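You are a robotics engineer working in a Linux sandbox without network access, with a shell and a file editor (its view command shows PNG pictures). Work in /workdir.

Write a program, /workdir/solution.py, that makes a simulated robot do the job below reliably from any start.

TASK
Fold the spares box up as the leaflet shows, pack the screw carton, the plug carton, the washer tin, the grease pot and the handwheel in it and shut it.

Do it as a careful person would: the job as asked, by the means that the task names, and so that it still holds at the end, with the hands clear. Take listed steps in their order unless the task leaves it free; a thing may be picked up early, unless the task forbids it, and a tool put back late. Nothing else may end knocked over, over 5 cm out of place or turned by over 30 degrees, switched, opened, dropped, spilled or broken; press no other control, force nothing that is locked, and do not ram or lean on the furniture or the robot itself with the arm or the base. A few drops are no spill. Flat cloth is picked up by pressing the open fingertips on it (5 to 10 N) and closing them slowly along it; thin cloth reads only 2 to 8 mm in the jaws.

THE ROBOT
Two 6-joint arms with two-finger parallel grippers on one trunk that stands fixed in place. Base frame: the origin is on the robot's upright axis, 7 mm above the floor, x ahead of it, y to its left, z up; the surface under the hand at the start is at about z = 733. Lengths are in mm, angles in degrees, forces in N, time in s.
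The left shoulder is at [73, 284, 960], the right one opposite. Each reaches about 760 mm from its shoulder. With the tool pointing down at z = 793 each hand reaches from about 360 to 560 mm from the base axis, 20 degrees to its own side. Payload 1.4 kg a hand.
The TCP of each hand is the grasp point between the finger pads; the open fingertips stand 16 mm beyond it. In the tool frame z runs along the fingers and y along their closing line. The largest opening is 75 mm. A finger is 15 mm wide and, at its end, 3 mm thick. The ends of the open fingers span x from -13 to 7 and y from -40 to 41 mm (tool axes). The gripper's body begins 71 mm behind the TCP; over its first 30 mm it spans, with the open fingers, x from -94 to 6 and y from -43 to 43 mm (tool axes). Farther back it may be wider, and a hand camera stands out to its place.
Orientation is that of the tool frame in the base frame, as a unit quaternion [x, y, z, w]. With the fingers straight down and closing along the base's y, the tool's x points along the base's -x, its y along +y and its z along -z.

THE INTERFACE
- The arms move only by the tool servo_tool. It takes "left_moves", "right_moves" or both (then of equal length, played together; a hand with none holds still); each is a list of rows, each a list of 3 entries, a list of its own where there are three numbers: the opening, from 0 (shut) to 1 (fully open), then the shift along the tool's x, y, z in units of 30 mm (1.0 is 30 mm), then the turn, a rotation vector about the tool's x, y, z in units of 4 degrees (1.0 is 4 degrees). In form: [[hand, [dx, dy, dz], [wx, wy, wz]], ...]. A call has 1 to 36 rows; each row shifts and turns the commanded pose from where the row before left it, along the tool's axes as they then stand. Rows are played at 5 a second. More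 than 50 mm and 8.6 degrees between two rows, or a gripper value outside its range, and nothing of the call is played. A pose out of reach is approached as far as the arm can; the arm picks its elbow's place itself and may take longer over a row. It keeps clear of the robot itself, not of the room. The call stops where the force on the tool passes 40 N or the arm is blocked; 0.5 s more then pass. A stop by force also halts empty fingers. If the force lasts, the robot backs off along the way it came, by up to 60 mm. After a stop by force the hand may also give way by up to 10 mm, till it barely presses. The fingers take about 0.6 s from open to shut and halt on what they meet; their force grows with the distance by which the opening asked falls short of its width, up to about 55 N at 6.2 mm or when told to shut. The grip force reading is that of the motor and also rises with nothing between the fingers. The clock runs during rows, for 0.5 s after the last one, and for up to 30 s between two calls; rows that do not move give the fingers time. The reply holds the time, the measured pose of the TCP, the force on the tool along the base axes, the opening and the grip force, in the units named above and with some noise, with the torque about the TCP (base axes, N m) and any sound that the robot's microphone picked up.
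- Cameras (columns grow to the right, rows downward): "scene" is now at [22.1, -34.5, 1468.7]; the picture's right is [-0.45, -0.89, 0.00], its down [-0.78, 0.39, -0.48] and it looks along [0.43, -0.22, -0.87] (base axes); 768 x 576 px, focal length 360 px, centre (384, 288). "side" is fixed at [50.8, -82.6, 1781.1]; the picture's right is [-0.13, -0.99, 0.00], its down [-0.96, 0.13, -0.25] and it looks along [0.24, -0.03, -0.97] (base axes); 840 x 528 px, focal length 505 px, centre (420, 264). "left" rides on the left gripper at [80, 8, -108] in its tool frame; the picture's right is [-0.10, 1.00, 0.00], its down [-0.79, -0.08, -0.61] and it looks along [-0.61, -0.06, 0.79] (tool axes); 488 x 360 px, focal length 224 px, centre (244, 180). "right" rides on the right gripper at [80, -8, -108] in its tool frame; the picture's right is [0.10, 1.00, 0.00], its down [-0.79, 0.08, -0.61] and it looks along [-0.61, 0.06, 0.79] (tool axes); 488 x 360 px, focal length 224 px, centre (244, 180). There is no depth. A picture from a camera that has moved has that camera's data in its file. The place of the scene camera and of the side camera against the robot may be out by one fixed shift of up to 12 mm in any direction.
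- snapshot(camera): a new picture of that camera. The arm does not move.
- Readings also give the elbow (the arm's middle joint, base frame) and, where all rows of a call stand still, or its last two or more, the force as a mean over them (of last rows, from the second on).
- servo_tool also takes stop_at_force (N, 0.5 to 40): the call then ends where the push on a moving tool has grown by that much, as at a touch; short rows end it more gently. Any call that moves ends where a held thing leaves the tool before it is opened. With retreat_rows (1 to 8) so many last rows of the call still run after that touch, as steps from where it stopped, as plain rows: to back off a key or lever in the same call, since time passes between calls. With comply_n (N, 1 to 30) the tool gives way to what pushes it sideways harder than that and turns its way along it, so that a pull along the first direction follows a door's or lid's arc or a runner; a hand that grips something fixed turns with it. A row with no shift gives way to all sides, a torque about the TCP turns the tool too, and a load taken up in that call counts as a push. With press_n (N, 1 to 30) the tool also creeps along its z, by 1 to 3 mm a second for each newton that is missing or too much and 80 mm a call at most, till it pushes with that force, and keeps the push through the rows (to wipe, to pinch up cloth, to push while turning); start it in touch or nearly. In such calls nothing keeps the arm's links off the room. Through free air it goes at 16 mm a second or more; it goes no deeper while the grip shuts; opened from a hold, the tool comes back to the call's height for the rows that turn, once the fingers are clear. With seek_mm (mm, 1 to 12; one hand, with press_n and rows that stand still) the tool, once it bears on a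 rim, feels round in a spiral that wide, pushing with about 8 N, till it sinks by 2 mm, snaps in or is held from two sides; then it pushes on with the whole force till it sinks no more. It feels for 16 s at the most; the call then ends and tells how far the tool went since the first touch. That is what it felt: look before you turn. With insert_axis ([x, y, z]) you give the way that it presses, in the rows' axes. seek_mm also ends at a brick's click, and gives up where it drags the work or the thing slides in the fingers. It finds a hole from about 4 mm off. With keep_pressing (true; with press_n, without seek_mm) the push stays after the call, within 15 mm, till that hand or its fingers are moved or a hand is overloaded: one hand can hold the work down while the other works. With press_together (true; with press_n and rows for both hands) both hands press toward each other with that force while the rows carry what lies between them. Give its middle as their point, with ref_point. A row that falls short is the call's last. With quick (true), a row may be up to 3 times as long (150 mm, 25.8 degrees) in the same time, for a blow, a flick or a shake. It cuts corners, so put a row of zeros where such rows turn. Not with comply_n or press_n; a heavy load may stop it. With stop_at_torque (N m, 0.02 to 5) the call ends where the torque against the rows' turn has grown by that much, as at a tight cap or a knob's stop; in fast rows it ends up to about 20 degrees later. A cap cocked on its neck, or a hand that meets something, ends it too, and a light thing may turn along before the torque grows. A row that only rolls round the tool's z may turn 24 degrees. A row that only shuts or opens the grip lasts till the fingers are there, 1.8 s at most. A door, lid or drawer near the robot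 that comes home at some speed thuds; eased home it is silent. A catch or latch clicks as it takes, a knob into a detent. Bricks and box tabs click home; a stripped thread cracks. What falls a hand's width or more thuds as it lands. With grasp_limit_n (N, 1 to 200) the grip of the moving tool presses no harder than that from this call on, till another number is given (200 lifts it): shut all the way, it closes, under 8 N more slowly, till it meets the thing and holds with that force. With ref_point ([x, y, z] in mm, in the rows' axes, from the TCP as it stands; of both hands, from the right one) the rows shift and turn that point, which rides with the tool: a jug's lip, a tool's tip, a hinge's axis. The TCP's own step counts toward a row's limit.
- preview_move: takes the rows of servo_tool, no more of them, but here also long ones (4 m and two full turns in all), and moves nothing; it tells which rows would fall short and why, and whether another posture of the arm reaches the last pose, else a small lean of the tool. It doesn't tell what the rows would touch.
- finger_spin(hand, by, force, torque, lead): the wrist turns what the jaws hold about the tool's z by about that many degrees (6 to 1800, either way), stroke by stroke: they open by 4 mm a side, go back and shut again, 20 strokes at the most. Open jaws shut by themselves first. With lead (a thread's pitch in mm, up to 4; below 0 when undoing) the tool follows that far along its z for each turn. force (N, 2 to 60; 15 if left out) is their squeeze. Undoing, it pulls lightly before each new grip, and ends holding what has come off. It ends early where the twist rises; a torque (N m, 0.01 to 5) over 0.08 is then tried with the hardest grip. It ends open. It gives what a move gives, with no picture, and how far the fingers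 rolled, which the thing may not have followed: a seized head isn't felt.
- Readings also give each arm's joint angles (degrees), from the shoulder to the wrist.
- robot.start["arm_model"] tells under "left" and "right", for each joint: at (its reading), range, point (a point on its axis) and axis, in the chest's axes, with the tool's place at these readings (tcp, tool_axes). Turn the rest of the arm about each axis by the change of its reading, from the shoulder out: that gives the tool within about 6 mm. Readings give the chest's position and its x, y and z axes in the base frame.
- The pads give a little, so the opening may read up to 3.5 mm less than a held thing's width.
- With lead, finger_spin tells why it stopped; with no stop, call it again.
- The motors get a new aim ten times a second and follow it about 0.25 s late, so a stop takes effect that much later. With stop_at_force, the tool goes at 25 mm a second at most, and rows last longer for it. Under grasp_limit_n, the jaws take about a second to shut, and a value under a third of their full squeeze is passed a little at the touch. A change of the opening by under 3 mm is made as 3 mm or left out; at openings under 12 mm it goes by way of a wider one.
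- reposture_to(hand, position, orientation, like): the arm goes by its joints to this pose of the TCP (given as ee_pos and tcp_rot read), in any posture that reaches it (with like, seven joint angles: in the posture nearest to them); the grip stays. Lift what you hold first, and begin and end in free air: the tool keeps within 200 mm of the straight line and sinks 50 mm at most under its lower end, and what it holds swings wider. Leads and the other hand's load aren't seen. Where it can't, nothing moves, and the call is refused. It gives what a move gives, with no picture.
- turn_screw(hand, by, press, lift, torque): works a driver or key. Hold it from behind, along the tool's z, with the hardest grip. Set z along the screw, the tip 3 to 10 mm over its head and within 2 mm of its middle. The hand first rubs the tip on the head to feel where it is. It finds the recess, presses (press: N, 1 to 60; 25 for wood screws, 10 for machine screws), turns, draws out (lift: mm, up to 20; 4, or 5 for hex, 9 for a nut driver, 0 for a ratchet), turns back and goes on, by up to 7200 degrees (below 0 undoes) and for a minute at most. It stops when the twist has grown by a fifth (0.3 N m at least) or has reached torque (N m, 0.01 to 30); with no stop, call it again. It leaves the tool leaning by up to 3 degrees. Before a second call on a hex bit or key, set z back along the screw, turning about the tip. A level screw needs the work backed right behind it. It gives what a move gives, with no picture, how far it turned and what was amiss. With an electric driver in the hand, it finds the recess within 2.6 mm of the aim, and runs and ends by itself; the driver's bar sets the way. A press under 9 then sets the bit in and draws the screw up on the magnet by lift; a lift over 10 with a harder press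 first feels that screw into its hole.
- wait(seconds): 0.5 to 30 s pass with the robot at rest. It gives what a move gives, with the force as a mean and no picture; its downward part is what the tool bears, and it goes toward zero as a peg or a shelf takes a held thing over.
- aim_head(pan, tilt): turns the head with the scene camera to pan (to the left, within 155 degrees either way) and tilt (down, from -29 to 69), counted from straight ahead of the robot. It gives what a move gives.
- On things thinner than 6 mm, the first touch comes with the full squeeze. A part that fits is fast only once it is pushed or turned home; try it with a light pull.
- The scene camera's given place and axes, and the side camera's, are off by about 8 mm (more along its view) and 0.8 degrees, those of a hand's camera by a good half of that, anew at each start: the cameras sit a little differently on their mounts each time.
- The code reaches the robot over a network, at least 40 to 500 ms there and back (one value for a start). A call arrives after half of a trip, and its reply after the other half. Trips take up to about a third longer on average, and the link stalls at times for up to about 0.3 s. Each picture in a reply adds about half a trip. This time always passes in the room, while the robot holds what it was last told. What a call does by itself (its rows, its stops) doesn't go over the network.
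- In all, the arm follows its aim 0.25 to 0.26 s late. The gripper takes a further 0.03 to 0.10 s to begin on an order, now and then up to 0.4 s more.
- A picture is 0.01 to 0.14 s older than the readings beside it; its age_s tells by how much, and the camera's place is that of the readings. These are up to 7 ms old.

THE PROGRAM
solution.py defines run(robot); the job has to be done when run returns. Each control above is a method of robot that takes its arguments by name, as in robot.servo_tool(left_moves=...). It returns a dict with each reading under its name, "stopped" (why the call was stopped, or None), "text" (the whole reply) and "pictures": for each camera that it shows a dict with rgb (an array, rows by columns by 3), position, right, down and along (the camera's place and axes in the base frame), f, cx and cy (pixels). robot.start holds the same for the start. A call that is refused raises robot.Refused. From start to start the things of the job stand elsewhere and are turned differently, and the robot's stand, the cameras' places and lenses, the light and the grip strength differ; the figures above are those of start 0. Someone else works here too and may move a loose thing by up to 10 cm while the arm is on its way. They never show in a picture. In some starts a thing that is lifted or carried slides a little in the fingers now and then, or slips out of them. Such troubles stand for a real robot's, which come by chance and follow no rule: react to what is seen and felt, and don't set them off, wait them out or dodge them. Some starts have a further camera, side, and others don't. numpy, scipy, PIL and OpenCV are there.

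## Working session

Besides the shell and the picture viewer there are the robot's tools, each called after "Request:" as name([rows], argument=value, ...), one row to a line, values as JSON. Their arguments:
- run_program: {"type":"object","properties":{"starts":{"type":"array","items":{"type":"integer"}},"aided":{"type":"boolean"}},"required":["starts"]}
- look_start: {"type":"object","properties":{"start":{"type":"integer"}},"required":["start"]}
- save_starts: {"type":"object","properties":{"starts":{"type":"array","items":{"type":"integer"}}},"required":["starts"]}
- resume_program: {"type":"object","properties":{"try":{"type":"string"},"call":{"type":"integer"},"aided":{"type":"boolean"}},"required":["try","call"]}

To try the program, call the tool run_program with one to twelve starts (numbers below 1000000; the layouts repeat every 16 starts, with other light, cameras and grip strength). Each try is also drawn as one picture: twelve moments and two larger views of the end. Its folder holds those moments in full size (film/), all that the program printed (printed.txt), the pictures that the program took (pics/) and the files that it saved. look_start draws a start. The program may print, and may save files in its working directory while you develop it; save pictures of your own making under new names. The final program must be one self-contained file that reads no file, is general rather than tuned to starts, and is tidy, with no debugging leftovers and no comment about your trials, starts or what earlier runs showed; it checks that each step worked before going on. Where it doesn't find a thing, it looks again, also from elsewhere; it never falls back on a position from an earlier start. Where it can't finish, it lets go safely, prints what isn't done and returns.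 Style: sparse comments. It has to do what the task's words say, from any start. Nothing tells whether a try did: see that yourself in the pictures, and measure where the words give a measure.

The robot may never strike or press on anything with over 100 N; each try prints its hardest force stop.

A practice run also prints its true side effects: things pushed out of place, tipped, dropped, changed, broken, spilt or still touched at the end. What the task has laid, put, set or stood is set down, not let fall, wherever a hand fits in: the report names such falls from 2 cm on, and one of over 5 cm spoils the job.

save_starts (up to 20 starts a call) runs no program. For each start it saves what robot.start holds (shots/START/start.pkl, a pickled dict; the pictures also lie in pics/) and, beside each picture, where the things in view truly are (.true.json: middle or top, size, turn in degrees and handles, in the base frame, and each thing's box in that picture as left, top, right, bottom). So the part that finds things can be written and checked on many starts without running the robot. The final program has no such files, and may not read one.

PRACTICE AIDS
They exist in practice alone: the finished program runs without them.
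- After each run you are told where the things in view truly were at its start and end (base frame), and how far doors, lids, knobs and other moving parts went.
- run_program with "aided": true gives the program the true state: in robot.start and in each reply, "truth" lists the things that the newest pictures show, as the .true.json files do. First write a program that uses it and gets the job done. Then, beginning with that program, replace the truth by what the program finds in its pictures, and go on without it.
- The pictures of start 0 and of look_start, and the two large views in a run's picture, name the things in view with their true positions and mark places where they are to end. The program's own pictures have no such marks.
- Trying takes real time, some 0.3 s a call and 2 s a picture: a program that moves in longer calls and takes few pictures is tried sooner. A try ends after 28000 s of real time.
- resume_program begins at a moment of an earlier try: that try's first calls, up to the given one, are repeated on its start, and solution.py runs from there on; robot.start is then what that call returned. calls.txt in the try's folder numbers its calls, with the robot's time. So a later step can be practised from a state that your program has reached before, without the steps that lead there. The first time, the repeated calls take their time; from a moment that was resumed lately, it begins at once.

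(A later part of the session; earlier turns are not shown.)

```bash
cd /workdir/src; cat d_see.py
```

```text
# ---------------------------------------------------------------- seeing

BENCH_HEIGHT = 740.0
MOUNTS = {"left": ((79.7, 8.1, -108.1), (-0.4974, -0.5472, 1.6015)), "right": ((80.7, -8.3, -107.3), (-0.5342, -0.4841, 1.4144))}
FINGER_OUTLINE = np.array([(9.8, 19, -48), (6, 7.5, -10.5), (6, 2.7, 16), (6, 0, 16), (-7, 0, 16), (-40, -0.3, -34)])


def rim_samples():
    """Points along the edges of each panel, the way out of the panel there, and whether that edge is a cut one."""
    rows = []
    for index, (_, _, _, flat) in enumerate(PANELS.values()):
        for a, b in zip(flat, np.roll(flat, -1, 0)):
            out = unit(np.cross(b - a, Z))
            out *= np.sign(out @ (a - flat.mean(0)))
            for point in np.linspace(a, b, 2 * int(np.linalg.norm(b - a) / 7) + 1)[1::2]:
                cut = all(cv2.pointPolygonTest(np.float32(other[3][:, :2]), tuple((point + out)[:2]), False) < 0 for other in PANELS.values())
                rows.append((index, point, out, cut))
    return [np.array(column) for column in zip(*rows)]


RIM_PANEL, RIM_POINT, RIM_OUT, RIM_CUT = rim_samples()


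def rim(box):
    """The rim's points in the room, with the ways out and the panels' normals."""
    shifts, turns = (np.array(part)[RIM_PANEL] for part in zip(*map(box.pose, PANELS)))
    return shifts + np.einsum("nij,nj->ni", turns, RIM_POINT), np.einsum("nij,nj->ni", turns, RIM_OUT), turns[..., 2]


class Lens:
    def __init__(self, place, axes, f, centre):
        self.place, self.axes, self.f, self.centre = place, axes, f, centre

    def pixels(self, points):
        seen = (points - self.place) @ self.axes
        return np.clip(seen[..., :2] * self.f / np.maximum(seen[..., 2:], 1.0), -2e4, 2e4) + self.centre

    def on_level(self, pixels, z):
        rays = (pixels - self.centre) / self.f @ self.axes.T[:2] + self.axes[:, 2]
        return self.place + rays * (z - self.place[2]) / np.minimum(rays[..., 2:], -0.05)

    def edges(self, points, alongs, outs):
        """The pixels of points on edges, and the edges' normals in the picture."""
        at = self.pixels(points)
        normals = unit(self.pixels(points + alongs) - at)[:, ::-1] * (-1, 1)
        return at, normals * np.sign(((self.pixels(points + outs) - at) * normals).sum(1))[:, None]


def sample(image, pixels):
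    return map_coordinates(image, [pixels[..., 1], pixels[..., 0]], np.float32, order=1)


def across(image, at, normals, offsets):
    return sample(image, at[:, None] + normals[:, None] * np.reshape(offsets, (-1, 1)))


class View:
    """A picture with its colours sorted. The green of the bench tells the camera's colour cast."""

    def __init__(self, camera, picture, q=None, cast=None):
        self.camera, self.picture, self.q, self.mount = camera, picture, q, np.zeros(3)
        self.rgb = cv2.GaussianBlur(np.float32(picture["rgb"]), (0, 0), 0.8)
        r, g, b = np.moveaxis(self.rgb, 2, 0)
        warm, golden = (r - g) / (r + g + 8), (g - b) / (g + b + 8)
        bench = (warm < -0.025) & (golden > 0.02)
        if bench.sum() > (500 if cast is None else 5000):
            cast = np.median([warm[bench], golden[bench]], 1) - (-0.095, 0.04)
        self.cast = cast
        self.warm, self.golden = np.subtract([warm, golden], np.reshape((0.02, 0.06) if cast is None else cast, (2, 1, 1)))
        self.ruddy = r - g
        self.card = (np.abs(self.warm - 0.095) < 0.05) & (np.abs(self.golden - 0.135) < 0.08)
        self.green = (self.warm < -0.045) & (self.golden > -0.04)
        level = np.median(np.r_[g[self.green | self.card], 90])
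        self.pale = (np.abs(self.warm + 0.005) < 0.04) & (g > 1.05 * level)
        patches = cv2.connectedComponents(np.uint8(self.rgb.max(2) < 0.6 * level))[1]
        self.dark = ~np.isin(patches, [0, *patches[-1]])
        self.kind = np.float32(self.card) - (self.green | self.pale)

    def lens(self, errors):
        """The errors are the camera's turn, that of its focal length in percent, and those of what carries it."""
        picture = self.picture
        if self.camera == "scene":
            place = picture["position"] + errors[4:]
            axes = turned(errors[:3]) @ Rot.from_matrix(np.transpose([picture[key] for key in ("right", "down", "along")])).as_matrix()
        else:
            p, R = Build(self.camera, errors[4:]).pose(self.q)
            place = p + R @ (MOUNTS[self.camera][0] + self.mount)
            axes = R @ turned(errors[:3]) @ Rot.from_rotvec(MOUNTS[self.camera][1]).as_matrix()
        return Lens(place, axes, picture["f"] * (1 + errors[3] / 100), np.array([picture["cx"], picture["cy"]]) - 0.5)

    def cover(self, lens, box):
        mask = np.zeros(self.card.shape, np.uint8)
        for name in PANELS:
            cv2.fillPoly(mask, [np.int32(lens.pixels(box.outline(name)).round())], 1)
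        return mask

    def skyline(self, lens, box):
        """Which of the rim's points lie on the box's outline, with their pixels and normals."""
        points, outs, faces = rim(box)
        alongs = np.cross(outs, faces)
        aside = np.cross(alongs, points - lens.place)
        aside *= np.sign((aside * outs).sum(1))[:, None]
        lift = np.sign((aside * faces).sum(1))[:, None] * CARD / 2
        at, normals = lens.edges(points + lift * faces, alongs, unit(aside))
        free = across(self.cover(lens, box), at, normals, (2, 5, 8)).max(1) == 0
        free &= (at > 3).all(1) & (at < 2 * lens.centre - 3).all(1)
        return free, at[free], normals[free]

    def card_edges(self, at, normals, reach):
        """How far along each normal the card ends; nan where it doesn't."""
        offsets = np.arange(-reach - 3, reach + 3.1, 0.5)
        kind, ruddy = (across(image, at, normals, offsets) for image in (self.kind, self.ruddy))
        drop = ruddy[:, 4:-8] - ruddy[:, 8:-4]
        score = drop * (kind[:, :-12] > 0.5) * (kind[:, 12:] < -0.5) * (1 - 0.5 * np.abs(offsets[6:-6]) / reach)
        rows, k = np.arange(len(at)), score[:, 1:-1].argmax(1) + 1
        before, peak, after = drop[rows, k - 1], drop[rows, k], drop[rows, k + 1]
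        found = (score[rows, k] > 3) & (peak >= np.maximum(before, after))
        return np.where(found, offsets[k + 6] + 0.25 * (before - after) / np.minimum(before - 2 * peak + after, -1e-6), np.nan)


def mount_error(view):
    """How far a hand's camera sits from its nominal place, from the outline of the open fingers."""
    corners = FINGER_OUTLINE + Y * OPEN / 2
    points, alongs = [], []
    for side, (a, b, count) in product((1, -1), zip(corners, corners[1:], (12, 8, 3, 3, 12))):
        points += list(np.linspace(a, b, count + 2)[1:-1] * (1, side, 1))
        alongs += [unit(b - a) * (side, 1, side)] * count
    points, picture = np.array(points), view.picture
    place, turn = MOUNTS[view.camera]
    lens = Lens(place, Rot.from_rotvec(turn).as_matrix(), picture["f"], np.array([picture["cx"], picture["cy"]]) - 0.5)
    normals = unit(lens.pixels(points + alongs) - lens.pixels(points))[:, ::-1] * (-1, 1)
    slopes = np.gradient(view.rgb[..., :2].max(2))[::-1]

    def contrast(pixels):
        return sum(sample(slope, pixels) * normals[:, k] for k, slope in enumerate(slopes))

    shifts = np.array(list(product(np.arange(-16.5, 17, 1.5), repeat=3)))
    shift = shifts[np.tanh(contrast(lens.pixels(points - shifts[:, None])) / 4).mean(1).argmax()]
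    for reach in (4, 2.5, 2):
        tried = lens.pixels(points - shift) + np.multiply.outer(np.arange(-reach, reach + 0.1, 0.25), normals)
        edges = tried[contrast(tried).argmax(0), np.arange(len(points))]
        shift = least_squares(lambda s: ((lens.pixels(points - s) - edges) * normals).sum(1), shift, loss="soft_l1", f_scale=0.4).x
    return shift


class Tracker:
    """A Kalman filter over the box's place and angles and the errors of the cameras and arms."""

    PARTS = {"place": np.r_[0:4], "angles": np.r_[4:19], "scene": np.r_[19:26], "left": np.r_[26:50], "right": np.r_[50:74]}
    PLAY = np.array([0.1, 0.15, 0.2, 0.4, 0.3, 0.3])
    HAND = np.r_[0.5, 0.5, 0.5, 1, 0.6, 1.5, 1.5, 5, 1.5, 5, PLAY, 12, 6, 6, 0.8, 0.8, 2, 2, 2]

    def __init__(self, box):
        self.state = np.zeros(74)
        self.spread = np.diag(np.r_[12, 12, 8, 2, 0, np.full(14, 0.4), 0.6, 0.6, 0.6, 1, 6, 6, 8, self.HAND, self.HAND] ** 2)
        self.postures = dict.fromkeys(HANDS, 0.0)
        self.box = box

    @staticmethod
    def box_of(state):
        return Box(state[:3], state[3], zip(PANELS, state[4:19]))

    @property
    def box(self):
        return self.box_of(self.state)

    @box.setter
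    def box(self, box):
        self.state[:19] = [*box.centre, box.yaw, *box.angles.values()]

    def lens(self, view):
        return view.lens(self.state[self.PARTS[view.camera]])

    def build(self, hand):
        return Build(hand, self.state[self.PARTS[hand][4:]])

    def doubt(self, shift=0.0, turn=0.0, angles=()):
        more = np.r_[shift, shift, 0, turn, [dict(angles).get(name, 0) for name in PANELS]]
        self.spread[:19, :19] += np.diag(more ** 2)

    def loosen(self, hand, q):
        """What is known of the joints' play fades as the arm moves."""
        kept = np.exp(-np.linalg.norm(q - self.postures[hand]) / 60)
        play = self.PARTS[hand][10:16]
        self.state[play] *= kept
        self.spread[play] *= kept
        self.spread[:, play] *= kept
        self.spread[play, play] += (1 - kept ** 2) * self.PLAY ** 2
        self.postures[hand] = q

    def update(self, view):
        """Fits the box's outline to a picture. Returns how many points of it agree."""
        def outline(state):
            return view.lens(state[self.PARTS[view.camera]]).pixels(rim(self.box_of(state))[0])

        if view.camera in HANDS:
            self.loosen(view.camera, view.q)
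        state, first = self.state, outline(self.state)
        slopes = np.zeros((*first.shape, len(state)))
        for k in np.r_[0:19, self.PARTS[view.camera]]:
            slopes[..., k] = (outline(state + 0.05 * np.eye(len(state))[k]) - first) / 0.05
        for reach in (45, 30, 20, 13, 8, 5, 3, 2):
            lens, box = view.lens(state[self.PARTS[view.camera]]), self.box_of(state)
            free, at, normals = view.skyline(lens, box)
            J = np.einsum("ni,nik->nk", normals, slopes[free])
            unsure = 3 * np.sqrt(np.einsum("nk,nk->n", J @ self.spread, J)) + 4
            if reach > 1.5 * unsure.max(initial=4):
                continue
            off = view.card_edges(at, normals, reach)
            misfit = off + J @ (state - self.state)
            found = np.abs(misfit) < 1.5 * unsure
            J, misfit, left = J[found], misfit[found], off[found]
            for _ in range(6):
                noise = (0.5 + reach / 8) ** 2 * (1 + (4 * left / reach) ** 2) ** (1 if reach > 5 else 2)
                gain = np.linalg.solve(J @ self.spread @ J.T + np.diag(noise), J @ self.spread).T
                left = misfit - J @ gain @ misfit
            state = self.state + gain @ misfit
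        agreeing = int((np.abs(left) < 0.8).sum())
        if agreeing < max(10, 0.6 * len(left)):
            return 0
        self.state, self.spread = state, self.spread - gain @ J @ self.spread
        self.spread = (self.spread + self.spread.T) / 2
        return agreeing


class Plan:
    """A picture redrawn from above, as if all of it lay at one height."""

    def __init__(self, view, lens, middle, size, step, yaw=0.0):
        ticks = np.arange(-size / 2, size / 2 + step / 2, step)
        self.view, self.step = view, step
        self.points = middle + ticks[:, None, None] * heading(yaw + 90) + ticks[:, None] * heading(yaw)
        self.pixels = np.float32(lens.pixels(self.points))

    def of(self, image):
        return cv2.remap(np.float32(image), self.pixels, None, cv2.INTER_LINEAR)

    def stencil(self, polygons, reach):
        n = int(reach / self.step)
        fine = np.zeros((8 * n + 4,) * 2, np.float32)
        for polygon in polygons:
            cv2.fillPoly(fine, [np.int32(polygon[:, :2] * 4 / self.step + 4 * n + 2)], 1)
        return cv2.resize(fine, (2 * n + 1,) * 2, interpolation=cv2.INTER_AREA)

    def best(self, scores):
        k = np.unravel_index(scores.argmax(), scores.shape)
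        return scores[k], self.points[k]


def slid(image, stencil):
    return cv2.filter2D(image, -1, stencil, borderType=cv2.BORDER_CONSTANT)


def find_blank(view, z):
    """A tracker for the flat blank, or None."""
    plan = Plan(view, view.lens(np.zeros(7)), np.array([400, 0, z]), 1200, 4)
    card, other = plan.of(view.card), plan.of(view.kind < 0)
    found = []
    for yaw in range(0, 360, 3):
        shape = plan.stencil([Box(0 * Z, yaw).outline(name) for name in PANELS], 400)
        border = cv2.dilate(shape, np.ones((9, 9))) - shape
        found.append((*plan.best(slid(card, shape - 2 * border) - 3 * slid(other, shape)), yaw))
    trackers = [Tracker(Box(centre, wrap(yaw))) for _, centre, yaw in sorted(found, key=lambda each: -each[0])[:6]]
    counts = [tracker.update(view) for tracker in trackers]
    return trackers[np.argmax(counts)] if max(counts) > 60 else None


def find_room(view, lens, z):
    """The bench, and the walls and the leaflet that stand at it, as blocks."""
    plan = Plan(view, lens, np.array([300, 0, z]), 1600, 3)
    green = cv2.morphologyEx(np.uint8(plan.of(view.green & (view.rgb[..., 1] > 35)) > 0.5), cv2.MORPH_OPEN, np.ones((5, 5)))
    border = plan.points[green > cv2.erode(green, np.ones((3, 3)))]

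    def bounds(yaw):
        points = border @ rot(Z, yaw)
        low, high = np.percentile(points, (1.5, 98.5), axis=0)
        return (np.minimum(np.abs(points - low), np.abs(points - high))[:, :2] < 4).sum(), low, high

    yaw = max(np.arange(-20, 70, 0.5), key=lambda yaw: bounds(yaw)[0])
    axes, (_, low, high) = rot(Z, yaw), bounds(yaw)
    along = np.arange(low[1] + 80, high[1], 3.0)
    strip = np.stack(np.broadcast_arrays(high[0] - np.array([[95], [102], [109]]), along, z), -1) @ axes.T
    bare = np.cumsum(sample(np.float32(view.green) + 0.7 * (view.kind >= 0), lens.pixels(strip)).mean(0))
    edge = along[30 + np.argmax(2 * bare[30:-60] - bare[:-90] - bare[90:] - np.arange(len(bare) - 90) / 20)]
    return [block(0 * Z, axes, low - 40 * Z, high + 300 * Y)], [
        block(0 * Z, axes, (high[0], -2e3, 0), (2e3, 2e3, 2e3)), block(0 * Z, axes, (-500, low[1], 0), (2e3, -2e3, 2e3)),
        block(axes @ (high[0] - 121, edge, z), axes @ rot(Y, 22.2), 0 * Z, (50, 420, 319))]


class Spare:
    """A thing to be packed. It shows its colour between two depths below its top, and may have a mark in the middle.

    One with a hub, given by its width and the height of its foot, is held by that."""

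    def __init__(self, size, depths, colour, mark=None, hub=None):
        self.size, self.depths, self.colour, self.mark, self.hub = np.array(size, float), depths, colour, mark, hub
        self.round = size[0] == size[1]
        self.foot, self.yaw = None, 0.0

    def block(self):
        half = self.size * (0.45 if self.round else 0.5)
        return block(self.foot, rot(Z, self.yaw), half * (-1, -1, 0), (*half[:2], self.size[2]))

    def outline(self, yaw):
        if self.round:
            return np.array([heading(deg) for deg in range(0, 360, 20)]) * self.size[0] / 2
        return np.array([(-1, -1, 0), (1, -1, 0), (1, 1, 0), (-1, 1, 0)]) * self.size / 2 @ rot(Z, yaw).T

    def find(self, view, lens, near, size, walls=()):
        """Looks for it on a square round a point of what it stands on. Returns its foot and yaw, or None."""
        top = near + self.size[2] * Z
        for size, step, turn in ((size, 2, 15), (24, 1, 2)):
            plan = Plan(view, lens, top, size + 110, step)
            own = cv2.morphologyEx(plan.of(self.colour(view)), cv2.MORPH_CLOSE, np.ones((9 // step | 1,) * 2))
            weight = np.float32((np.abs(plan.points - top).max(2) < size / 2) & (block_gaps(plan.points, 10, walls) > 0))
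            if self.mark:
                weight *= np.minimum(8 * cv2.blur(plan.of(self.mark(view)), (16 // step + 1,) * 2), 1)
            found = []
            for yaw in (0,) if self.round else range(0, 180, turn):
                rims = lens.on_level(lens.pixels(np.vstack([top + self.outline(yaw) - depth * Z for depth in self.depths])), top[2])
                shape = plan.stencil([cv2.convexHull(np.float32(rims - top)[:, :2].copy())[:, 0]], 70)
                ring = cv2.dilate(shape, np.ones((12 // step + 1,) * 2)) - shape
                found.append((*plan.best(weight * slid(own, shape / shape.sum() - ring / ring.sum())), yaw))
            score, top, yaw = max(found, key=lambda each: each[0])
        self.score = score
        return (top - self.size[2] * Z, yaw) if score > 0.45 else None


def spares():
    return {
        "screw carton": Spare((68, 44, 22), (0, 22), lambda view: view.golden < -0.1),
        "plug carton": Spare((54, 40, 22), (0, 22), lambda view: (view.golden > 0.3) & (view.warm < 0.25)),
        "washer tin": Spare((46, 46, 20), (0, 0), lambda view: view.pale),
        "grease pot": Spare((40, 40, 24), (0, 8), lambda view: view.warm > 0.25),
        "handwheel": Spare((46, 46, 24), (12, 24), lambda view: view.dark, lambda view: view.golden > 0.17, (22, 12)),
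    }


class Eyes:
    """Keeps the rig's knowledge of the box, the spares and its own arms up to date."""

    def __init__(self, rig):
        self.rig, self.tracker = rig, None
        self.casts, self.mounts = {}, {hand: [] for hand in HANDS}

    def view(self, camera):
        reply = self.rig.robot.wait(seconds=0.5)
        view = View(camera, self.rig.robot.snapshot(camera=camera)["pictures"][camera], cast=self.casts.get(camera))
        self.casts[camera] = view.cast
        if camera in HANDS:
            arm, mounts = self.rig.arms[camera], self.mounts[camera]
            arm.read(reply)
            if len(mounts) < 7 and arm.opening > OPEN - 1:
                mounts.append(mount_error(view))
            view.q, view.mount = arm.posture(), np.median(mounts, 0)
        return view

    def fit(self, view):
        self.tracker.box = self.rig.box
        agreeing = self.tracker.update(view)
        self.rig.box = self.tracker.box
        for hand, arm in self.rig.arms.items():
            arm.build = self.tracker.build(hand)
        return agreeing

    def track(self, *cameras):
        return sum(self.fit(self.view(camera)) for camera in cameras)

    def survey(self):
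        rig = self.rig
        for pan, tilt in ((-5, 62), (15, 66), (-25, 55)):
            rig.robot.aim_head(pan=pan, tilt=tilt)
            view = self.view("scene")
            rig.bench, rig.walls = find_room(view, view.lens(np.zeros(7)), BENCH_HEIGHT)
            for hand in HANDS:
                rig.park(hand)
            self.tracker = find_blank(self.view("scene"), BENCH_HEIGHT)
            if self.tracker:
                rig.box = self.tracker.box
                return self.look_round()
        raise Failed("the flat box is not to be seen")

    def look_round(self):
        rig, view = self.rig, self.view("scene")
        self.fit(view)
        lens, z = self.tracker.lens(view), rig.box.centre[2]
        rig.bench, rig.walls = find_room(view, lens, z)
        for name, spare in spares().items():
            found = spare.find(view, lens, np.array([480, -80, z]), 760, rig.walls)
            if found:
                spare.foot, spare.yaw = found
                rig.spares[name] = spare

    def spot(self, name, camera, size=None):
        """Looks for a spare on a square round its last place, or on all of the bench."""
        rig, view = self.rig, self.view(camera)
        spare, z = rig.spares.get(name) or spares()[name], rig.box.centre[2]
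        self.tracker.doubt(1, 0.4)
        self.fit(view)
        found = spare.find(view, self.tracker.lens(view), spare.foot if size else np.array([480, -80, z]), size or 760, rig.walls)
        if found:
            (x, y, _), spare.yaw = found
            spare.foot, rig.spares[name] = np.array([x, y, z + CARD * rig.box.holds(found[0])]), spare
        return bool(found)

    def search(self, name):
        rig = self.rig
        for hand in HANDS:
            rig.park(hand)
        if self.spot(name, "scene"):
            return
        for x, y in ((0, -300), (0, 0), (150, -450), (-100, -450), (180, -150), (-150, -150)):
            for option in self.lookouts(HANDS, [rig.box.at(x, y, 0)], 60)[:1]:
                with suppress(Failed):
                    rig.travel(option.hand, option.steps[0])
                    if self.spot(name, option.hand) or self.spot(name, "scene"):
                        return
        raise Failed(f"the {name} is not to be seen")

    def lookouts(self, hands, targets, count=150):
        """Free postures from which a hand's camera sees one of these points."""
        rng, options = np.random.default_rng(0), []
        for hand, target, _ in product(hands, targets, range(count)):
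            R = leaning(*rng.uniform(0, (360, 360, 38)))
            sight = R @ (-0.45, 0, 0.89)
            if sight[2] < -0.65:
                options.append(Option(hand, [Step(target - sight * rng.uniform(230, 330), R, OPEN, np.array(MOUNTS[hand][0]))]))
        return [option for option in self.rig.rate(options, alone=False) if option.merit > -10]

    def calibrate(self, hand):
        rig, arm = self.rig, self.rig.arms[hand]
        targets = [rig.box.at(x, y, 0) for x, y in ((-90, -120), (90, -120), (100, 100), (0, -100))]
        steps = [option.steps[0] for option in self.lookouts([hand], targets)]
        goals = np.array([arm.joints(step.p - step.R @ step.at, step.R) for step in steps]).reshape(-1, 6)
        visited, good = [], 0
        while good < 6:
            if len(visited) >= min(len(goals), 14):
                raise Failed(f"the {hand} camera does not find the box")
            novelty = np.linalg.norm(goals[:, None] - visited, axis=2).min(1) if visited else -np.abs(goals - goals.mean(0)).sum(1)
            visited.append(goals[novelty.argmax()])
            with suppress(Failed):
                rig.go(hand, visited[-1], OPEN)
                good += self.track(hand) > 25
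        rig.park(hand)
        arm.doubt = 0.0
```

```bash
cd /workdir/src; cat e_job.py f_pack.py g_lid.py
```

```text
# ---------------------------------------------------------------- folding

TRACE = lambda *a: None
FINGER_END = np.array([(x, y, 0) for x in (6, -7) for y in (2.7, 0)])
FINGER_TAPER = np.array([(x, y, -1) for x in (0.01, -0.66) for y in (0.19, 0)])
ALL_CARD = ("bench", *PANELS)
ATTITUDES = [(leaning(yaw, toward, lean), lean) for lean in (0, 17, 34)
             for toward in range(0, 360 if lean else 1, 45) for yaw in range(0, 360, 45)]


def lowest(R, width=0.0):
    """The point of the fingertips that touches a level surface first."""
    return TIP - np.clip(10 * R[2], -1, 1) * (5, 2 + width / 2, 0)


def holds(rig, box, spots, force, against=0 * Z):
    options, (middle, axes, half) = [], rig.bench[0]
    spots = [spot for spot in spots if (box.at(*spot, 0) - middle) @ axes[:, 0] > 20 - half[0]]
    for hand, spot, (R, lean) in product(HANDS, spots, ATTITUDES):
        down = Step(box.at(*spot, CARD), R, 0, lowest(R), speed=30)
        options.append(Option(hand, [down.but(p=down.p - 70 * R[:, 2]), down, down.but(push=against - force * Z), down.but(push=-force * Z)], lean / 8))
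    return rig.rate(options, ["bench"] + [name for name in PANELS if box.pose(name)[1][2, 2] > 0.98], box)


@contextmanager
def holding(rig, work, hold):
    rig.park(work.hand)
    rig.travel(hold.hand, hold.steps[0])
    rig.move(hold.hand, [hold.steps[1], *hold.steps[3:]], 30)
    rig.travel(work.hand, work.steps[0])
    rig.hold = hold
    yield
    rig.hold = None
    rig.park(work.hand)
    rig.move(hold.hand, hold.steps[1::-1])


def sprung(angle):
    """Where a crease comes to rest that has been bent this far."""
    return max(0.63 * (angle - 14), 0)


class Hinge:
    """A crease, and steps for an open hand that reaches across it. A positive roll turns it the way the card folds."""

    def __init__(self, box, name, way=(0, 1, 0)):
        self.origin, self.axes = box.crease(name)
        self.along, self.flip, self.pitch = way

    def out(self, angle):
        return self.axes @ rot(Y, -angle)[:, 0]

    def point(self, angle, radius):
        return self.origin + self.axes[:, 1] * self.along + self.out(angle) * radius - self.out(angle + 90) * CARD / 2

    def polar(self, p):
        x, _, z = (p - self.origin) @ self.axes
        radius = np.hypot(x, z)
        return wrap(np.degrees(np.arctan2(z, x) + CARD / 2 / radius) - 90) + 90, radius

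    def step(self, p, roll, width, finger=1, depth=0.0, **more):
        """The pad of the outer (1) or the inner (-1) finger at p, so far from its end."""
        R = self.axes @ rot(Y, -roll) @ rot(X, self.pitch) @ leaning(90 * self.flip)
        up = R.T @ self.out(roll + 90)
        across = finger * np.sign(R[:, 1] @ self.axes[:, 0]) * width / 2
        return Step(p, R, width, TIP + (-5 * np.clip(10 * up[0], -1, 1), across, 0) + depth * up, **more)


def bend(rig, hand, hinge, steps, most, inward=0.0, back=True):
    """Takes a finger round a crease and back, pushing harder while it lags. Returns how far the card was bent."""
    arm, more, peak, done = rig.arms[hand], np.zeros(3), 0.0, []
    for step in steps:
        aim, radius = hinge.polar(step.p)
        axes = hinge.axes @ rot(Y, -aim)
        for _ in range(5):
            done.append(step.but(push=step.push + axes @ (more - X * inward * max(more[2], 0))))
            rig.move(hand, done[-1:])
            off = (step.p - arm.reached(done[-1])) @ axes
            TRACE(rig, hand, hinge, done[-1], off, more)
            if abs(off[0]) > 14 or off[2] < -20:
                print('slip', round(peak), off, end=' ')
                rig.move(hand, [step.but(p=arm.pose(at=step.at)[0], push=0 * Z)])
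                return peak
            peak = max(peak, hinge.polar(arm.reached(done[-1]))[0])
            more = np.clip(more + (0.05, 0.1, 0.25) * off, (-1.5, -3, -most), (1.5 * (not inward), 3, most))
            if off[2] < (2 if step is steps[-1] else 5):
                break
    print(f'peak {peak:.0f} more {more[2]:.1f} n{len(done)}', end=' '); brief(rig, hand, hinge.name, done[-1])
    back = [step for step in done[::-1] if back and hinge.polar(step.p)[0] > sprung(peak)]
    rig.move(hand, [step.but(push=share * step.push, speed=60, hold=0) for step, share in zip(back, np.linspace(0.6, 0, len(back)))])
    return peak


def lift_steps(hinge, span, force, start, end, lean=None):
    """The outer finger slides along the bench to a panel's edge, leans on it and takes it up by friction."""
    lean = lean or max((2.3 if start < 3 else 1.6) * force, 7)
    edge = hinge.step(hinge.point(0, span), -8, 55, speed=30)
    beside = edge.but(p=edge.p + 9 * hinge.out(0))
    steps = [beside.but(p=beside.p + 35 * Z), beside, beside.but(push=-5 * Z, hold=1), edge.but(push=-lean * hinge.out(0) - 3 * Z, hold=2)]
    for angle in np.linspace(0, end, 2 + int(end / 6))[1:]:
        push = force * min(angle / 14, 1) * hinge.out(angle + 90) - lean * hinge.out(angle)
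        steps.append(hinge.step(hinge.point(angle, span), -8, 55, push=push, speed=15))
    return steps


def sweep_steps(hinge, span, force, start, end):
    """The outer finger comes down beside a raised panel and takes it on round its crease."""
    depth = min(span * np.sin(np.radians(start)), 15.0)
    edge = hinge.step(hinge.point(start, span), -8, 55, depth=depth, speed=30)
    beside = edge.but(p=edge.p + 9 * hinge.out(0))
    steps = [beside.but(p=beside.p + (depth + 25) * Z), beside, edge, edge.but(push=-force / 2 * np.cos(np.radians(start)) * hinge.out(0))]
    for angle in np.linspace(start, end, 2 + int((end - start) / 13))[1:]:
        roll, width = np.interp(angle, (start, start + 60), (-8, 4)), np.interp(angle, (40, 90), (55, 32))
        push = force * (angle + 16 - max(start, sprung(angle))) / 95 * (hinge.out(angle + 90) - max(np.cos(np.radians(angle)), 0.2) * hinge.out(angle))
        if angle < 90 + roll:
            steps.append(hinge.step(hinge.point(angle, span), roll, width, depth=depth, push=push, speed=35))
        else:
            steps.append(hinge.step(hinge.point(angle, span - depth), roll, width, push=push * span / (span - depth), speed=35))
    return steps


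def plan_sweep(rig, box, name, span, force, alongs, spots):
    options = []
    for way in product(alongs, (1, -1), range(-30, 31, 10)):
        hinge = Hinge(box, name, way)
        steps = lift_steps(hinge, span, force, 0, 20)[:4] + sweep_steps(hinge, span, force, 25, 160)[:2:-3][::-1]
        options += [Option(hand, steps, abs(way[2]) / 6 + abs(way[0]) / 40, way) for hand in HANDS]
    return rig.pair(rig.rate(options, ALL_CARD, box), holds(rig, box, spots, 19, 1.4 * force * box.crease(name)[1][:, 0]))


def turn_up(rig, name, span, force, goal, alongs, spots):
    eyes = rig.eyes
    work, hold, _ = plan_sweep(rig, rig.box, name, span, force, alongs, spots)
    print('\n', name, work.hand, work.way, round(_), rig.box.axes.T @ (hold.steps[1].p - rig.box.centre), end=': ')
    with holding(rig, work, hold):
        beyond = 14 + goal / 0.63
        eyes.tracker.doubt(3, 1)
        eyes.track("scene", work.hand)
        for tries in range(7):
            hinge, start = Hinge(rig.box, name, work.way), rig.box.angles[name]; hinge.name = name
            end = 21 + 4 * tries if start < 3 else 45 if start < 12 else beyond
            steps = (lift_steps if start < 12 else sweep_steps)(hinge, span, force, start, end)
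            rig.move(work.hand, steps[:4])
            rest = max(start, sprung(bend(rig, work.hand, hinge, steps[4:], 1.2 * force)))
            beside = hinge.step(hinge.point(rest, span) + 12 * hinge.out(0), -8, 55)
            rig.move(work.hand, [beside, beside.but(p=beside.p + 40 * Z)])
            rest = eyes.gauge(name, work.hand)
            print('rest', round(rest), end=' || ')
            if rest > goal - 3:
                break
            if end > 90:
                beyond = min(end + (goal - rest), 176)
    show(rig)


def ear_steps(box, name, way, end, count=15):
    """The inner finger takes an ear round while the outer one stays behind the side, which it sets upright in the end."""
    side, (flip, pitch, roll) = PANELS[name][0], way
    hinge, wall, start = Hinge(box.folded({side: 88}), name), Hinge(box, side, (0, flip, pitch)), box.angles[name]
    inward, steps = -wall.out(0), []
    for angle in np.linspace(start, end, count):
        R, onward = wall.step(hinge.origin, np.interp(angle, (40, 120), (roll, 0)), 0).R, hinge.out(angle + 90)
        mirror, depth = np.array([1, np.sign(R[:, 1] @ inward), 1]), np.interp(angle, (-30, 0, 40, 110), (24, 36, 35, 20))
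        corners = (FINGER_END + np.multiply.outer((0, depth / -R[2, 2]), FINGER_TAPER)).reshape(-1, 3) * mirror @ R.T * (1, 1, 0)
        ahead = corners @ onward
        jut = np.average(corners, 0, np.exp(ahead / 3))
        jut += onward * (ahead.max() - jut @ onward)
        p = hinge.point(angle, np.interp(angle, (20, 160), (49, 36))) + (22 - depth) * Z
        width = max((p - jut - hinge.origin) @ inward + np.interp(angle, (100, end), (12, 2)), 13)
        steps.append(Step(p, R, width, TIP + mirror * Y * width / 2 + jut @ R, onward * np.interp(angle, (start, 100, end), (0, 1, 0)), 40))
    beside = steps[0].but(p=steps[0].p - hinge.out(start + 90) * (10 + 0.8 * max(87 - box.angles[side], 0)))
    upright = wall.step(hinge.origin - 20 * hinge.out(0) + 5 * Z, 0, 72, push=3 * inward, speed=30, hold=2)
    clear = upright.but(p=upright.p - 8 * inward, push=0 * Z, hold=0)
    return [beside.but(p=beside.p + 55 * Z), beside, *steps, upright, clear, clear.but(p=clear.p + 45 * Z)]


def plan_ear(rig, box, name, end):
    options, hinge = [], Hinge(box, name)
    for way in product((1, -1), range(-30, 31, 10), (-15, -5)):
        steps = ear_steps(box, name, way, end, 4)
        overhang = max((FINGER_TAPER @ steps[2].R.T @ hinge.out(180)).max(), 0)
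        options += [Option(hand, steps, abs(way[1]) / 8 + 5 + way[2] / 3 + 20 * overhang, way) for hand in HANDS]
    return rig.pair(rig.rate(options, (name, PANELS[name][0]), box), holds(rig, box, list(product((-55, 55), (-165, -55, 55, 116) if rig.spares else (116, 170))), 16))


def turn_in(rig, name, end=156):
    work, hold, _ = plan_ear(rig, rig.box, name, end)
    print('\n', name, work.hand, work.way, round(work.cost), round(_), end=': ')
    with holding(rig, work, hold):
        rig.eyes.tracker.doubt(3, 1)
        rig.eyes.track("scene", work.hand)
        steps = ear_steps(rig.box, name, work.way, end); hinge = Hinge(rig.box.folded({PANELS[name][0]: 88}), name); hinge.name = name
        rig.move(work.hand, steps[:3], 20)
        bend(rig, work.hand, hinge, steps[3:-3], 4, 0.7, False)
        rig.move(work.hand, steps[-3:])
        rig.eyes.gauge(name, work.hand)
    show(rig)


def places(rig):
    """The places on the bench to which the box can be slid in a straight line."""
    box, (middle, axes, half) = rig.box, rig.bench[0]
    points = (rim(box)[0][::3] - box.centre) @ box.axes
    things = rig.walls + TRUNK + [spare.block() for spare in rig.spares.values() if not box.holds(spare.foot)]
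    goals = np.array([(x, y, box.centre[2], yaw) for x, y, yaw in product(range(240, 580, 20), range(-340, 200, 20), range(-40, 91, 10))])
    goals = goals[(goals[:, :3] - middle) @ axes[:, 0] > 80 - half[0]]
    least = min(block_gaps(box.centre + points @ box.axes.T, 0, things).min() - 1, 10)
    for share in np.linspace(1, 0.1, 10):
        poses = share * goals + (1 - share) * np.r_[box.centre, box.yaw]
        gaps = block_gaps(poses[:, None, :3] + points @ rot(Z, -poses[:, 3]), 0, things)
        goals = goals[gaps.min(1) > (10 if share == 1 else least)]
    return [box.moved(goal[:3], goal[3]) for goal in goals]


def drag(rig, centre, yaw):
    box, goal = rig.box, rig.box.moved(centre, yaw)
    options = []
    for hand, x, y, turn, pitch in product(HANDS, (-40, 20), (-40, 40), range(0, 360, 30), (-20, 0, 20)):
        a, b = (Step(each.at(x, y, CARD), each.axes @ leaning(turn) @ rot(Y, pitch), OPEN, TIP - 5 * np.sign(pitch) * X, speed=30) for each in (box, goal))
        pull = 4.5 * unit(b.p - a.p) - 9 * Z
        options.append(Option(hand, [a.but(p=a.p + 70 * Z), a, a.but(push=-9 * Z), a.but(push=pull), b.but(push=pull), b.but(push=-9 * Z), b, b.but(p=b.p + 70 * Z)], abs(pitch) / 5))
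    best = rig.choose(options, ALL_CARD)
    rig.park(OTHER[best.hand])
    rig.travel(best.hand, best.steps[0])
    rig.move(best.hand, best.steps[1:])
    rig.box = goal


def pinch(box, name, way, angle=None):
    """The fingers shut on a standing wall."""
    hinge, angle = Hinge(box, name, way), angle or box.angles[name]
    return hinge.step(hinge.point(angle, 22) + hinge.out(angle + 90) * CARD / 2, angle - 90, 0, speed=35)


def clamps(box, ys):
    options = []
    for side, y, flip, pitch in product(HANDS, ys, (1, -1), range(-30, 31, 15)):
        shut = pinch(box, side + " side", (-SIDE[side] * y, flip, pitch))
        steps = [shut.but(p=shut.p + 55 * Z, width=30), shut.but(width=30, hold=3), shut, shut.but(hold=6), shut.but(push=-7 * Z)]
        options += [Option(hand, steps, abs(pitch) / 8) for hand in HANDS]
    return options


def carries(box, goal):
    options = []
    for name, along, flip, pitch in product(("left side", "right side"), (-50, 0, 50), (1, -1), range(-30, 31, 15)):
        angle = box.angles[name]
        if angle > 70:
            a, b = (hinge.step(hinge.point(angle, 24) + hinge.out(angle + 90) * CARD / 2, angle - 90, 0, speed=35)
                    for hinge in (Hinge(each, name, (along, flip, pitch)) for each in (box, goal)))
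            steps = [a.but(p=a.p + 55 * Z, width=36), a.but(width=36), a.but(hold=6), b.but(hold=2), b.but(width=36, hold=3), b.but(p=b.p + 55 * Z, width=36)]
            options += [Option(hand, steps, abs(pitch) / 6 + abs(along) / 30) for hand in HANDS]
    return options


def carry(rig, centre, yaw):
    goal = rig.box.moved(centre, yaw)
    best = rig.choose(carries(rig.box, goal), ALL_CARD)
    rig.park(OTHER[best.hand])
    rig.travel(best.hand, best.steps[0])
    rig.move(best.hand, best.steps[1:], 25)
    rig.box = goal


def twists(box, name, angle):
    options = []
    for way in product((-50, 0, 50), (1, -1), range(-30, 31, 15)):
        a, b = pinch(box, name, way), pinch(box, name, way, angle)
        steps = [a.but(p=a.p + 60 * Z, width=36), a.but(width=36), a.but(hold=5), b.but(push=-2 * Z, hold=2), b.but(width=44, hold=3), b.but(p=b.p - 60 * b.R[:, 2], width=44)]
        options += [Option(hand, steps, abs(way[2]) / 6 + abs(way[0]) / 30) for hand in HANDS]
    return options


# ---------------------------------------------------------------- packing

SLOTS = {"screw carton": (-38, 38), "plug carton": (42, 40), "washer tin": (-58, -30), "grease pot": (0, -30), "handwheel": (58, -30)}


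def grasps(rig, name, pitches, skews, rolls=(0,), shifts=(0,)):
    """The ways to set the open fingers round a spare, each with the yaw and the width that it then has in them."""
    spare, options = rig.spares[name], []
    ways = product(range(0, 360, 15), (0,), (0,)) if spare.round else product(range(0, 360, 90), skews, shifts)
    for (side, skew, shift), pitch, roll in product(ways, pitches, rolls):
        length, width = np.roll(spare.size[:2], side // 90)
        width, height = spare.hub or (width, 0)
        R, steep = rot(Z, spare.yaw + side + skew) @ rot(X, roll) @ DOWN @ rot(Y, -pitch), max(pitch - 31, 0)
        fits = min(width + abs(skew) * 0.6, np.hypot(length, width)) < 68 and width * abs(R[2, 1]) < 9
        if fits and abs(shift) <= max(length / 2 - 10 - abs(skew) * width / 100, 0):
            p = spare.foot + shift * heading(spare.yaw + side) + max(height + abs(R[2, 1]) * width / 2, 3 * (pitch - 52)) * Z
            down = Step(p, R, min(1.35 * width + 11 + abs(skew) / 2, OPEN), lowest(R), speed=45)
            over = down.but(p=p + 60 * Z - R[:, 2] * (16 + steep * np.array([6, 6, 1])), R=R @ rot(Y, steep))
            cost = (pitch / 18) ** 2 + (roll / 5) ** 2 + (abs(skew) + abs(shift)) / 2 + width / 3
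            options += [Option(hand, [over, down], cost, (spare.yaw + skew, width)) for hand in HANDS]
    return rig.rate(options, ("bench", "walls", "base", name))


def transfers(rig, name):
    """The ways to take a spare to its slot, the best first."""
    spare, options = rig.spares[name], []
    for grasp, turn in product(grasps(rig, name, (-12, 0, 12, 22, 31), (-12, 0, 12)), range(0, 360, 30 if spare.round else 180)):
        (over, down), (yaw, width) = grasp.steps, grasp.way
        there = down.but(p=rig.box.at(*SLOTS[name], CARD) + down.p - spare.foot, R=rot(Z, rig.box.yaw + turn - yaw) @ down.R, width=width + 14)
        options.append(Option(grasp.hand, [over, there.but(p=there.p + 72 * Z), there], -grasp.merit, down))
    return [option for option in rig.rate(options, ("base", name)) if option.merit > -50]


def stretch(p):
    return np.hypot(p[..., 0] - 60, np.abs(p[..., 1]) - 300)


def draws(rig, name):
    """The ways to slide a spare nearer to the robot and away from what is round it, the best first."""
    spare, (middle, axes, half) = rig.spares[name], rig.bench[0]
    things = rig.walls + rig.box.blocks(["base"]) + [other.block() for other in rig.spares.values() if other is not spare]
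    goals = np.array([spare.foot + far * heading(way) for far in (40, 80, 120) for way in range(0, 360, 15)])
    gaps = block_gaps(np.linspace(spare.foot, goals, 9) + 10 * Z, spare.size[0] / 2, things)
    clear = (gaps.min(0) >= np.minimum(gaps[0], 12)) & ((goals - middle) @ axes[:, 0] > 70 - half[0])
    costs = np.maximum(stretch(goals), 450) / 4 - block_gaps(goals, 90, rig.walls) / 4 - np.minimum(gaps[-1], 40) / 2
    options, pinches = [], grasps(rig, name, (0, 20, 32, 41, 47, 52, 56), range(-48, 49, 12), (-22, -11, 0, 11, 22), (-16, -8, 0, 8, 16))
    for grasp, k in product(pinches[:30], np.flatnonzero(clear)):
        over, down = grasp.steps
        there = down.but(p=down.p + goals[k] - spare.foot)
        options.append(Option(grasp.hand, [over, there.but(p=there.p + 60 * Z), there], costs[k] - grasp.merit, down))
    return rig.rate(options, ("bench", "walls", "base", name))


def shift(rig, name, plan, lifted):
    """Returns whether the spare stayed in the fingers all the way."""
    arm, spare, (over, above, there), down = rig.arms[plan.hand], rig.spares[name], plan.steps, plan.way
    rig.move(arm.name, [down])
    down = down.but(push=np.clip(0.15 * (down.p - arm.reached(down)), -2, 2) - 2 * Z)
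    rig.move(arm.name, [down, down.but(width=0, hold=7)], 30 if spare.hub else 14)
    for step in [over, above.but(speed=110)] * lifted + [there.but(push=-1.5 * Z * lifted, hold=1)]:
        print(round(arm.opening, 1), end=' ')
        if arm.opening < 10:
            break
        rig.move(arm.name, [step.but(width=0)])
    held, (p, R) = arm.opening > 10, arm.pose(arm.aim, down.at)
    rig.move(arm.name, [there.but(p=p, R=R, hold=4), there.but(p=p + max(above.p[2] - p[2], 0) * Z, R=R)])
    spare.foot = spare.foot + held * (there.p - down.p)
    return held


def in_slot(rig, name):
    return np.abs((rig.spares[name].foot - rig.box.at(*SLOTS[name], 0)) @ rig.box.axes[:, :2]).max() < 14


def pack(rig, name):
    eyes, spare, seen_by = rig.eyes, rig.spares[name], None
    for _ in range(24):
        lifts, before = transfers(rig, name), spare.foot
        plan = max(lifts or draws(rig, name), key=lambda option: option.merit + 12 * (option.hand == seen_by), default=None)
        if not plan:
            break
        rig.park(OTHER[plan.hand])
        rig.travel(plan.hand, plan.steps[0])
        if not seen_by:
            if not eyes.spot(name, plan.hand, 260):
                print('unseen', end=' ')
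                eyes.search(name)
            elif np.linalg.norm(spare.foot - before) < 25:
                seen_by = plan.hand
            print(f'look{plan.hand[0]}', (spare.foot - before)[:2].round(), round(spare.score, 2), end=' ')
            continue
        seen_by, held = None, shift(rig, name, plan, bool(lifts))
        if not (held and eyes.spot(name, plan.hand, 60)):
            print('unseen', end=' ')
            eyes.search(name)
        print('at', (spare.foot - rig.box.at(*SLOTS[name], CARD)) @ rig.box.axes, round(spare.score, 2))
        if lifts and held and in_slot(rig, name):
            return
    raise Failed(f"the {name} could not be packed")


# ---------------------------------------------------------------- the lid

def swung(box, angle):
    """The box with its lid so far from flat. The lid's own crease only gives once the back wall stands."""
    wall = min(angle - max(0.12 * angle, box.angles["lid"]), 88)
    return box.folded({"back wall": wall, "lid": angle - wall})


def on_panel(box, name, x, y, z):
    o, M = box.pose(name)
    return o + M @ (x, y, z)


def hoists(box):
    """The ways to lift the lid by a wing."""
    options = []
    for side, flip, pitch, y in product(HANDS, (90, -90), (-30, -15, 0), (215, 240)):
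        name, s = side + " lid wing", -SIDE[side]
        steps = [Step(on_panel(swung(box, angle), name, 116 * s, y, CARD / 2),
                      box.axes @ rot(X, pitch + angle / 2) @ rot(Y, s * (90 - box.angles[name])) @ leaning(flip), 0, speed=50) for angle in range(0, 76, 15)]
        a, b = steps[0].but(width=36), steps[-1].but(width=36, hold=3)
        steps = [a.but(p=a.p - 55 * a.R[:, 2]), a, a.but(width=0, hold=6), *steps[1:], b, b.but(p=b.p - 60 * b.R[:, 2] - 30 * box.axes[:, 1], hold=0)]
        options += [Option(hand, steps, abs(pitch + 15) / 8) for hand in HANDS]
    return options


def push_steps(box, way, end, count):
    """Shut fingers come down behind the lid and push it on round its creases."""
    (x, R), steps = way, []
    for angle in np.linspace(box.angles["back wall"] + box.angles["lid"], end, count):
        p = on_panel(swung(box, angle), "lid", x, 313, 0) - 30 * Z if angle < 90 else on_panel(swung(box, angle), "lid", x, 283, 0)
        steps.append(Step(p + np.interp(angle, (100, 150), (7, 0)) * box.axes[:, 1], box.axes @ R, 0, lowest(R)))
    behind = steps[0].but(p=steps[0].p + 22 * box.axes[:, 1])
    return [behind.but(p=behind.p + 80 * Z), behind, *steps]


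def pushes(box, end):
    options = []
    for x, yaw, pitch, roll in product((-50, 0, 50), range(0, 360, 30), (-20, 0), (-25, 0, 25)):
        R = rot(X, pitch) @ rot(Y, roll) @ leaning(yaw)
        if R[1, 0] < 0.1:
            steps = push_steps(box, (x, R), end, 3)
            options += [Option(hand, steps, abs(x) / 25 + abs(roll) / 10, (x, R)) for hand in HANDS]
    return options


def shut_step(box, way, angle, width=OPEN):
    """The rear fingertip on the lid, the front one hanging before the flap."""
    hinge, lid = Hinge(box, "back wall", way), swung(box, angle)
    p = Hinge(lid, "lid", way).point(lid.angles["lid"], np.interp(angle, (60, 100, 130, 160), (173, 143, 135, 118))) - Z * np.interp(angle, (60, 100), (30, 0))
    return hinge.step(p, np.interp(angle, (110, 160), (0, 15)), width)


def shuttings(box):
    options = []
    for way in product((-40, 0, 40), (1, -1), range(-30, 31, 15)):
        steps = [shut_step(box, way, angle) for angle in (box.angles["back wall"] + box.angles["lid"], 110, 180)]
        behind = steps[0].but(p=steps[0].p + 20 * box.axes[:, 1])
        options += [Option(hand, [behind.but(p=behind.p + 80 * Z), behind, *steps], abs(way[0]) / 20 + abs(way[2]) / 8, way) for hand in HANDS]
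    return options
```

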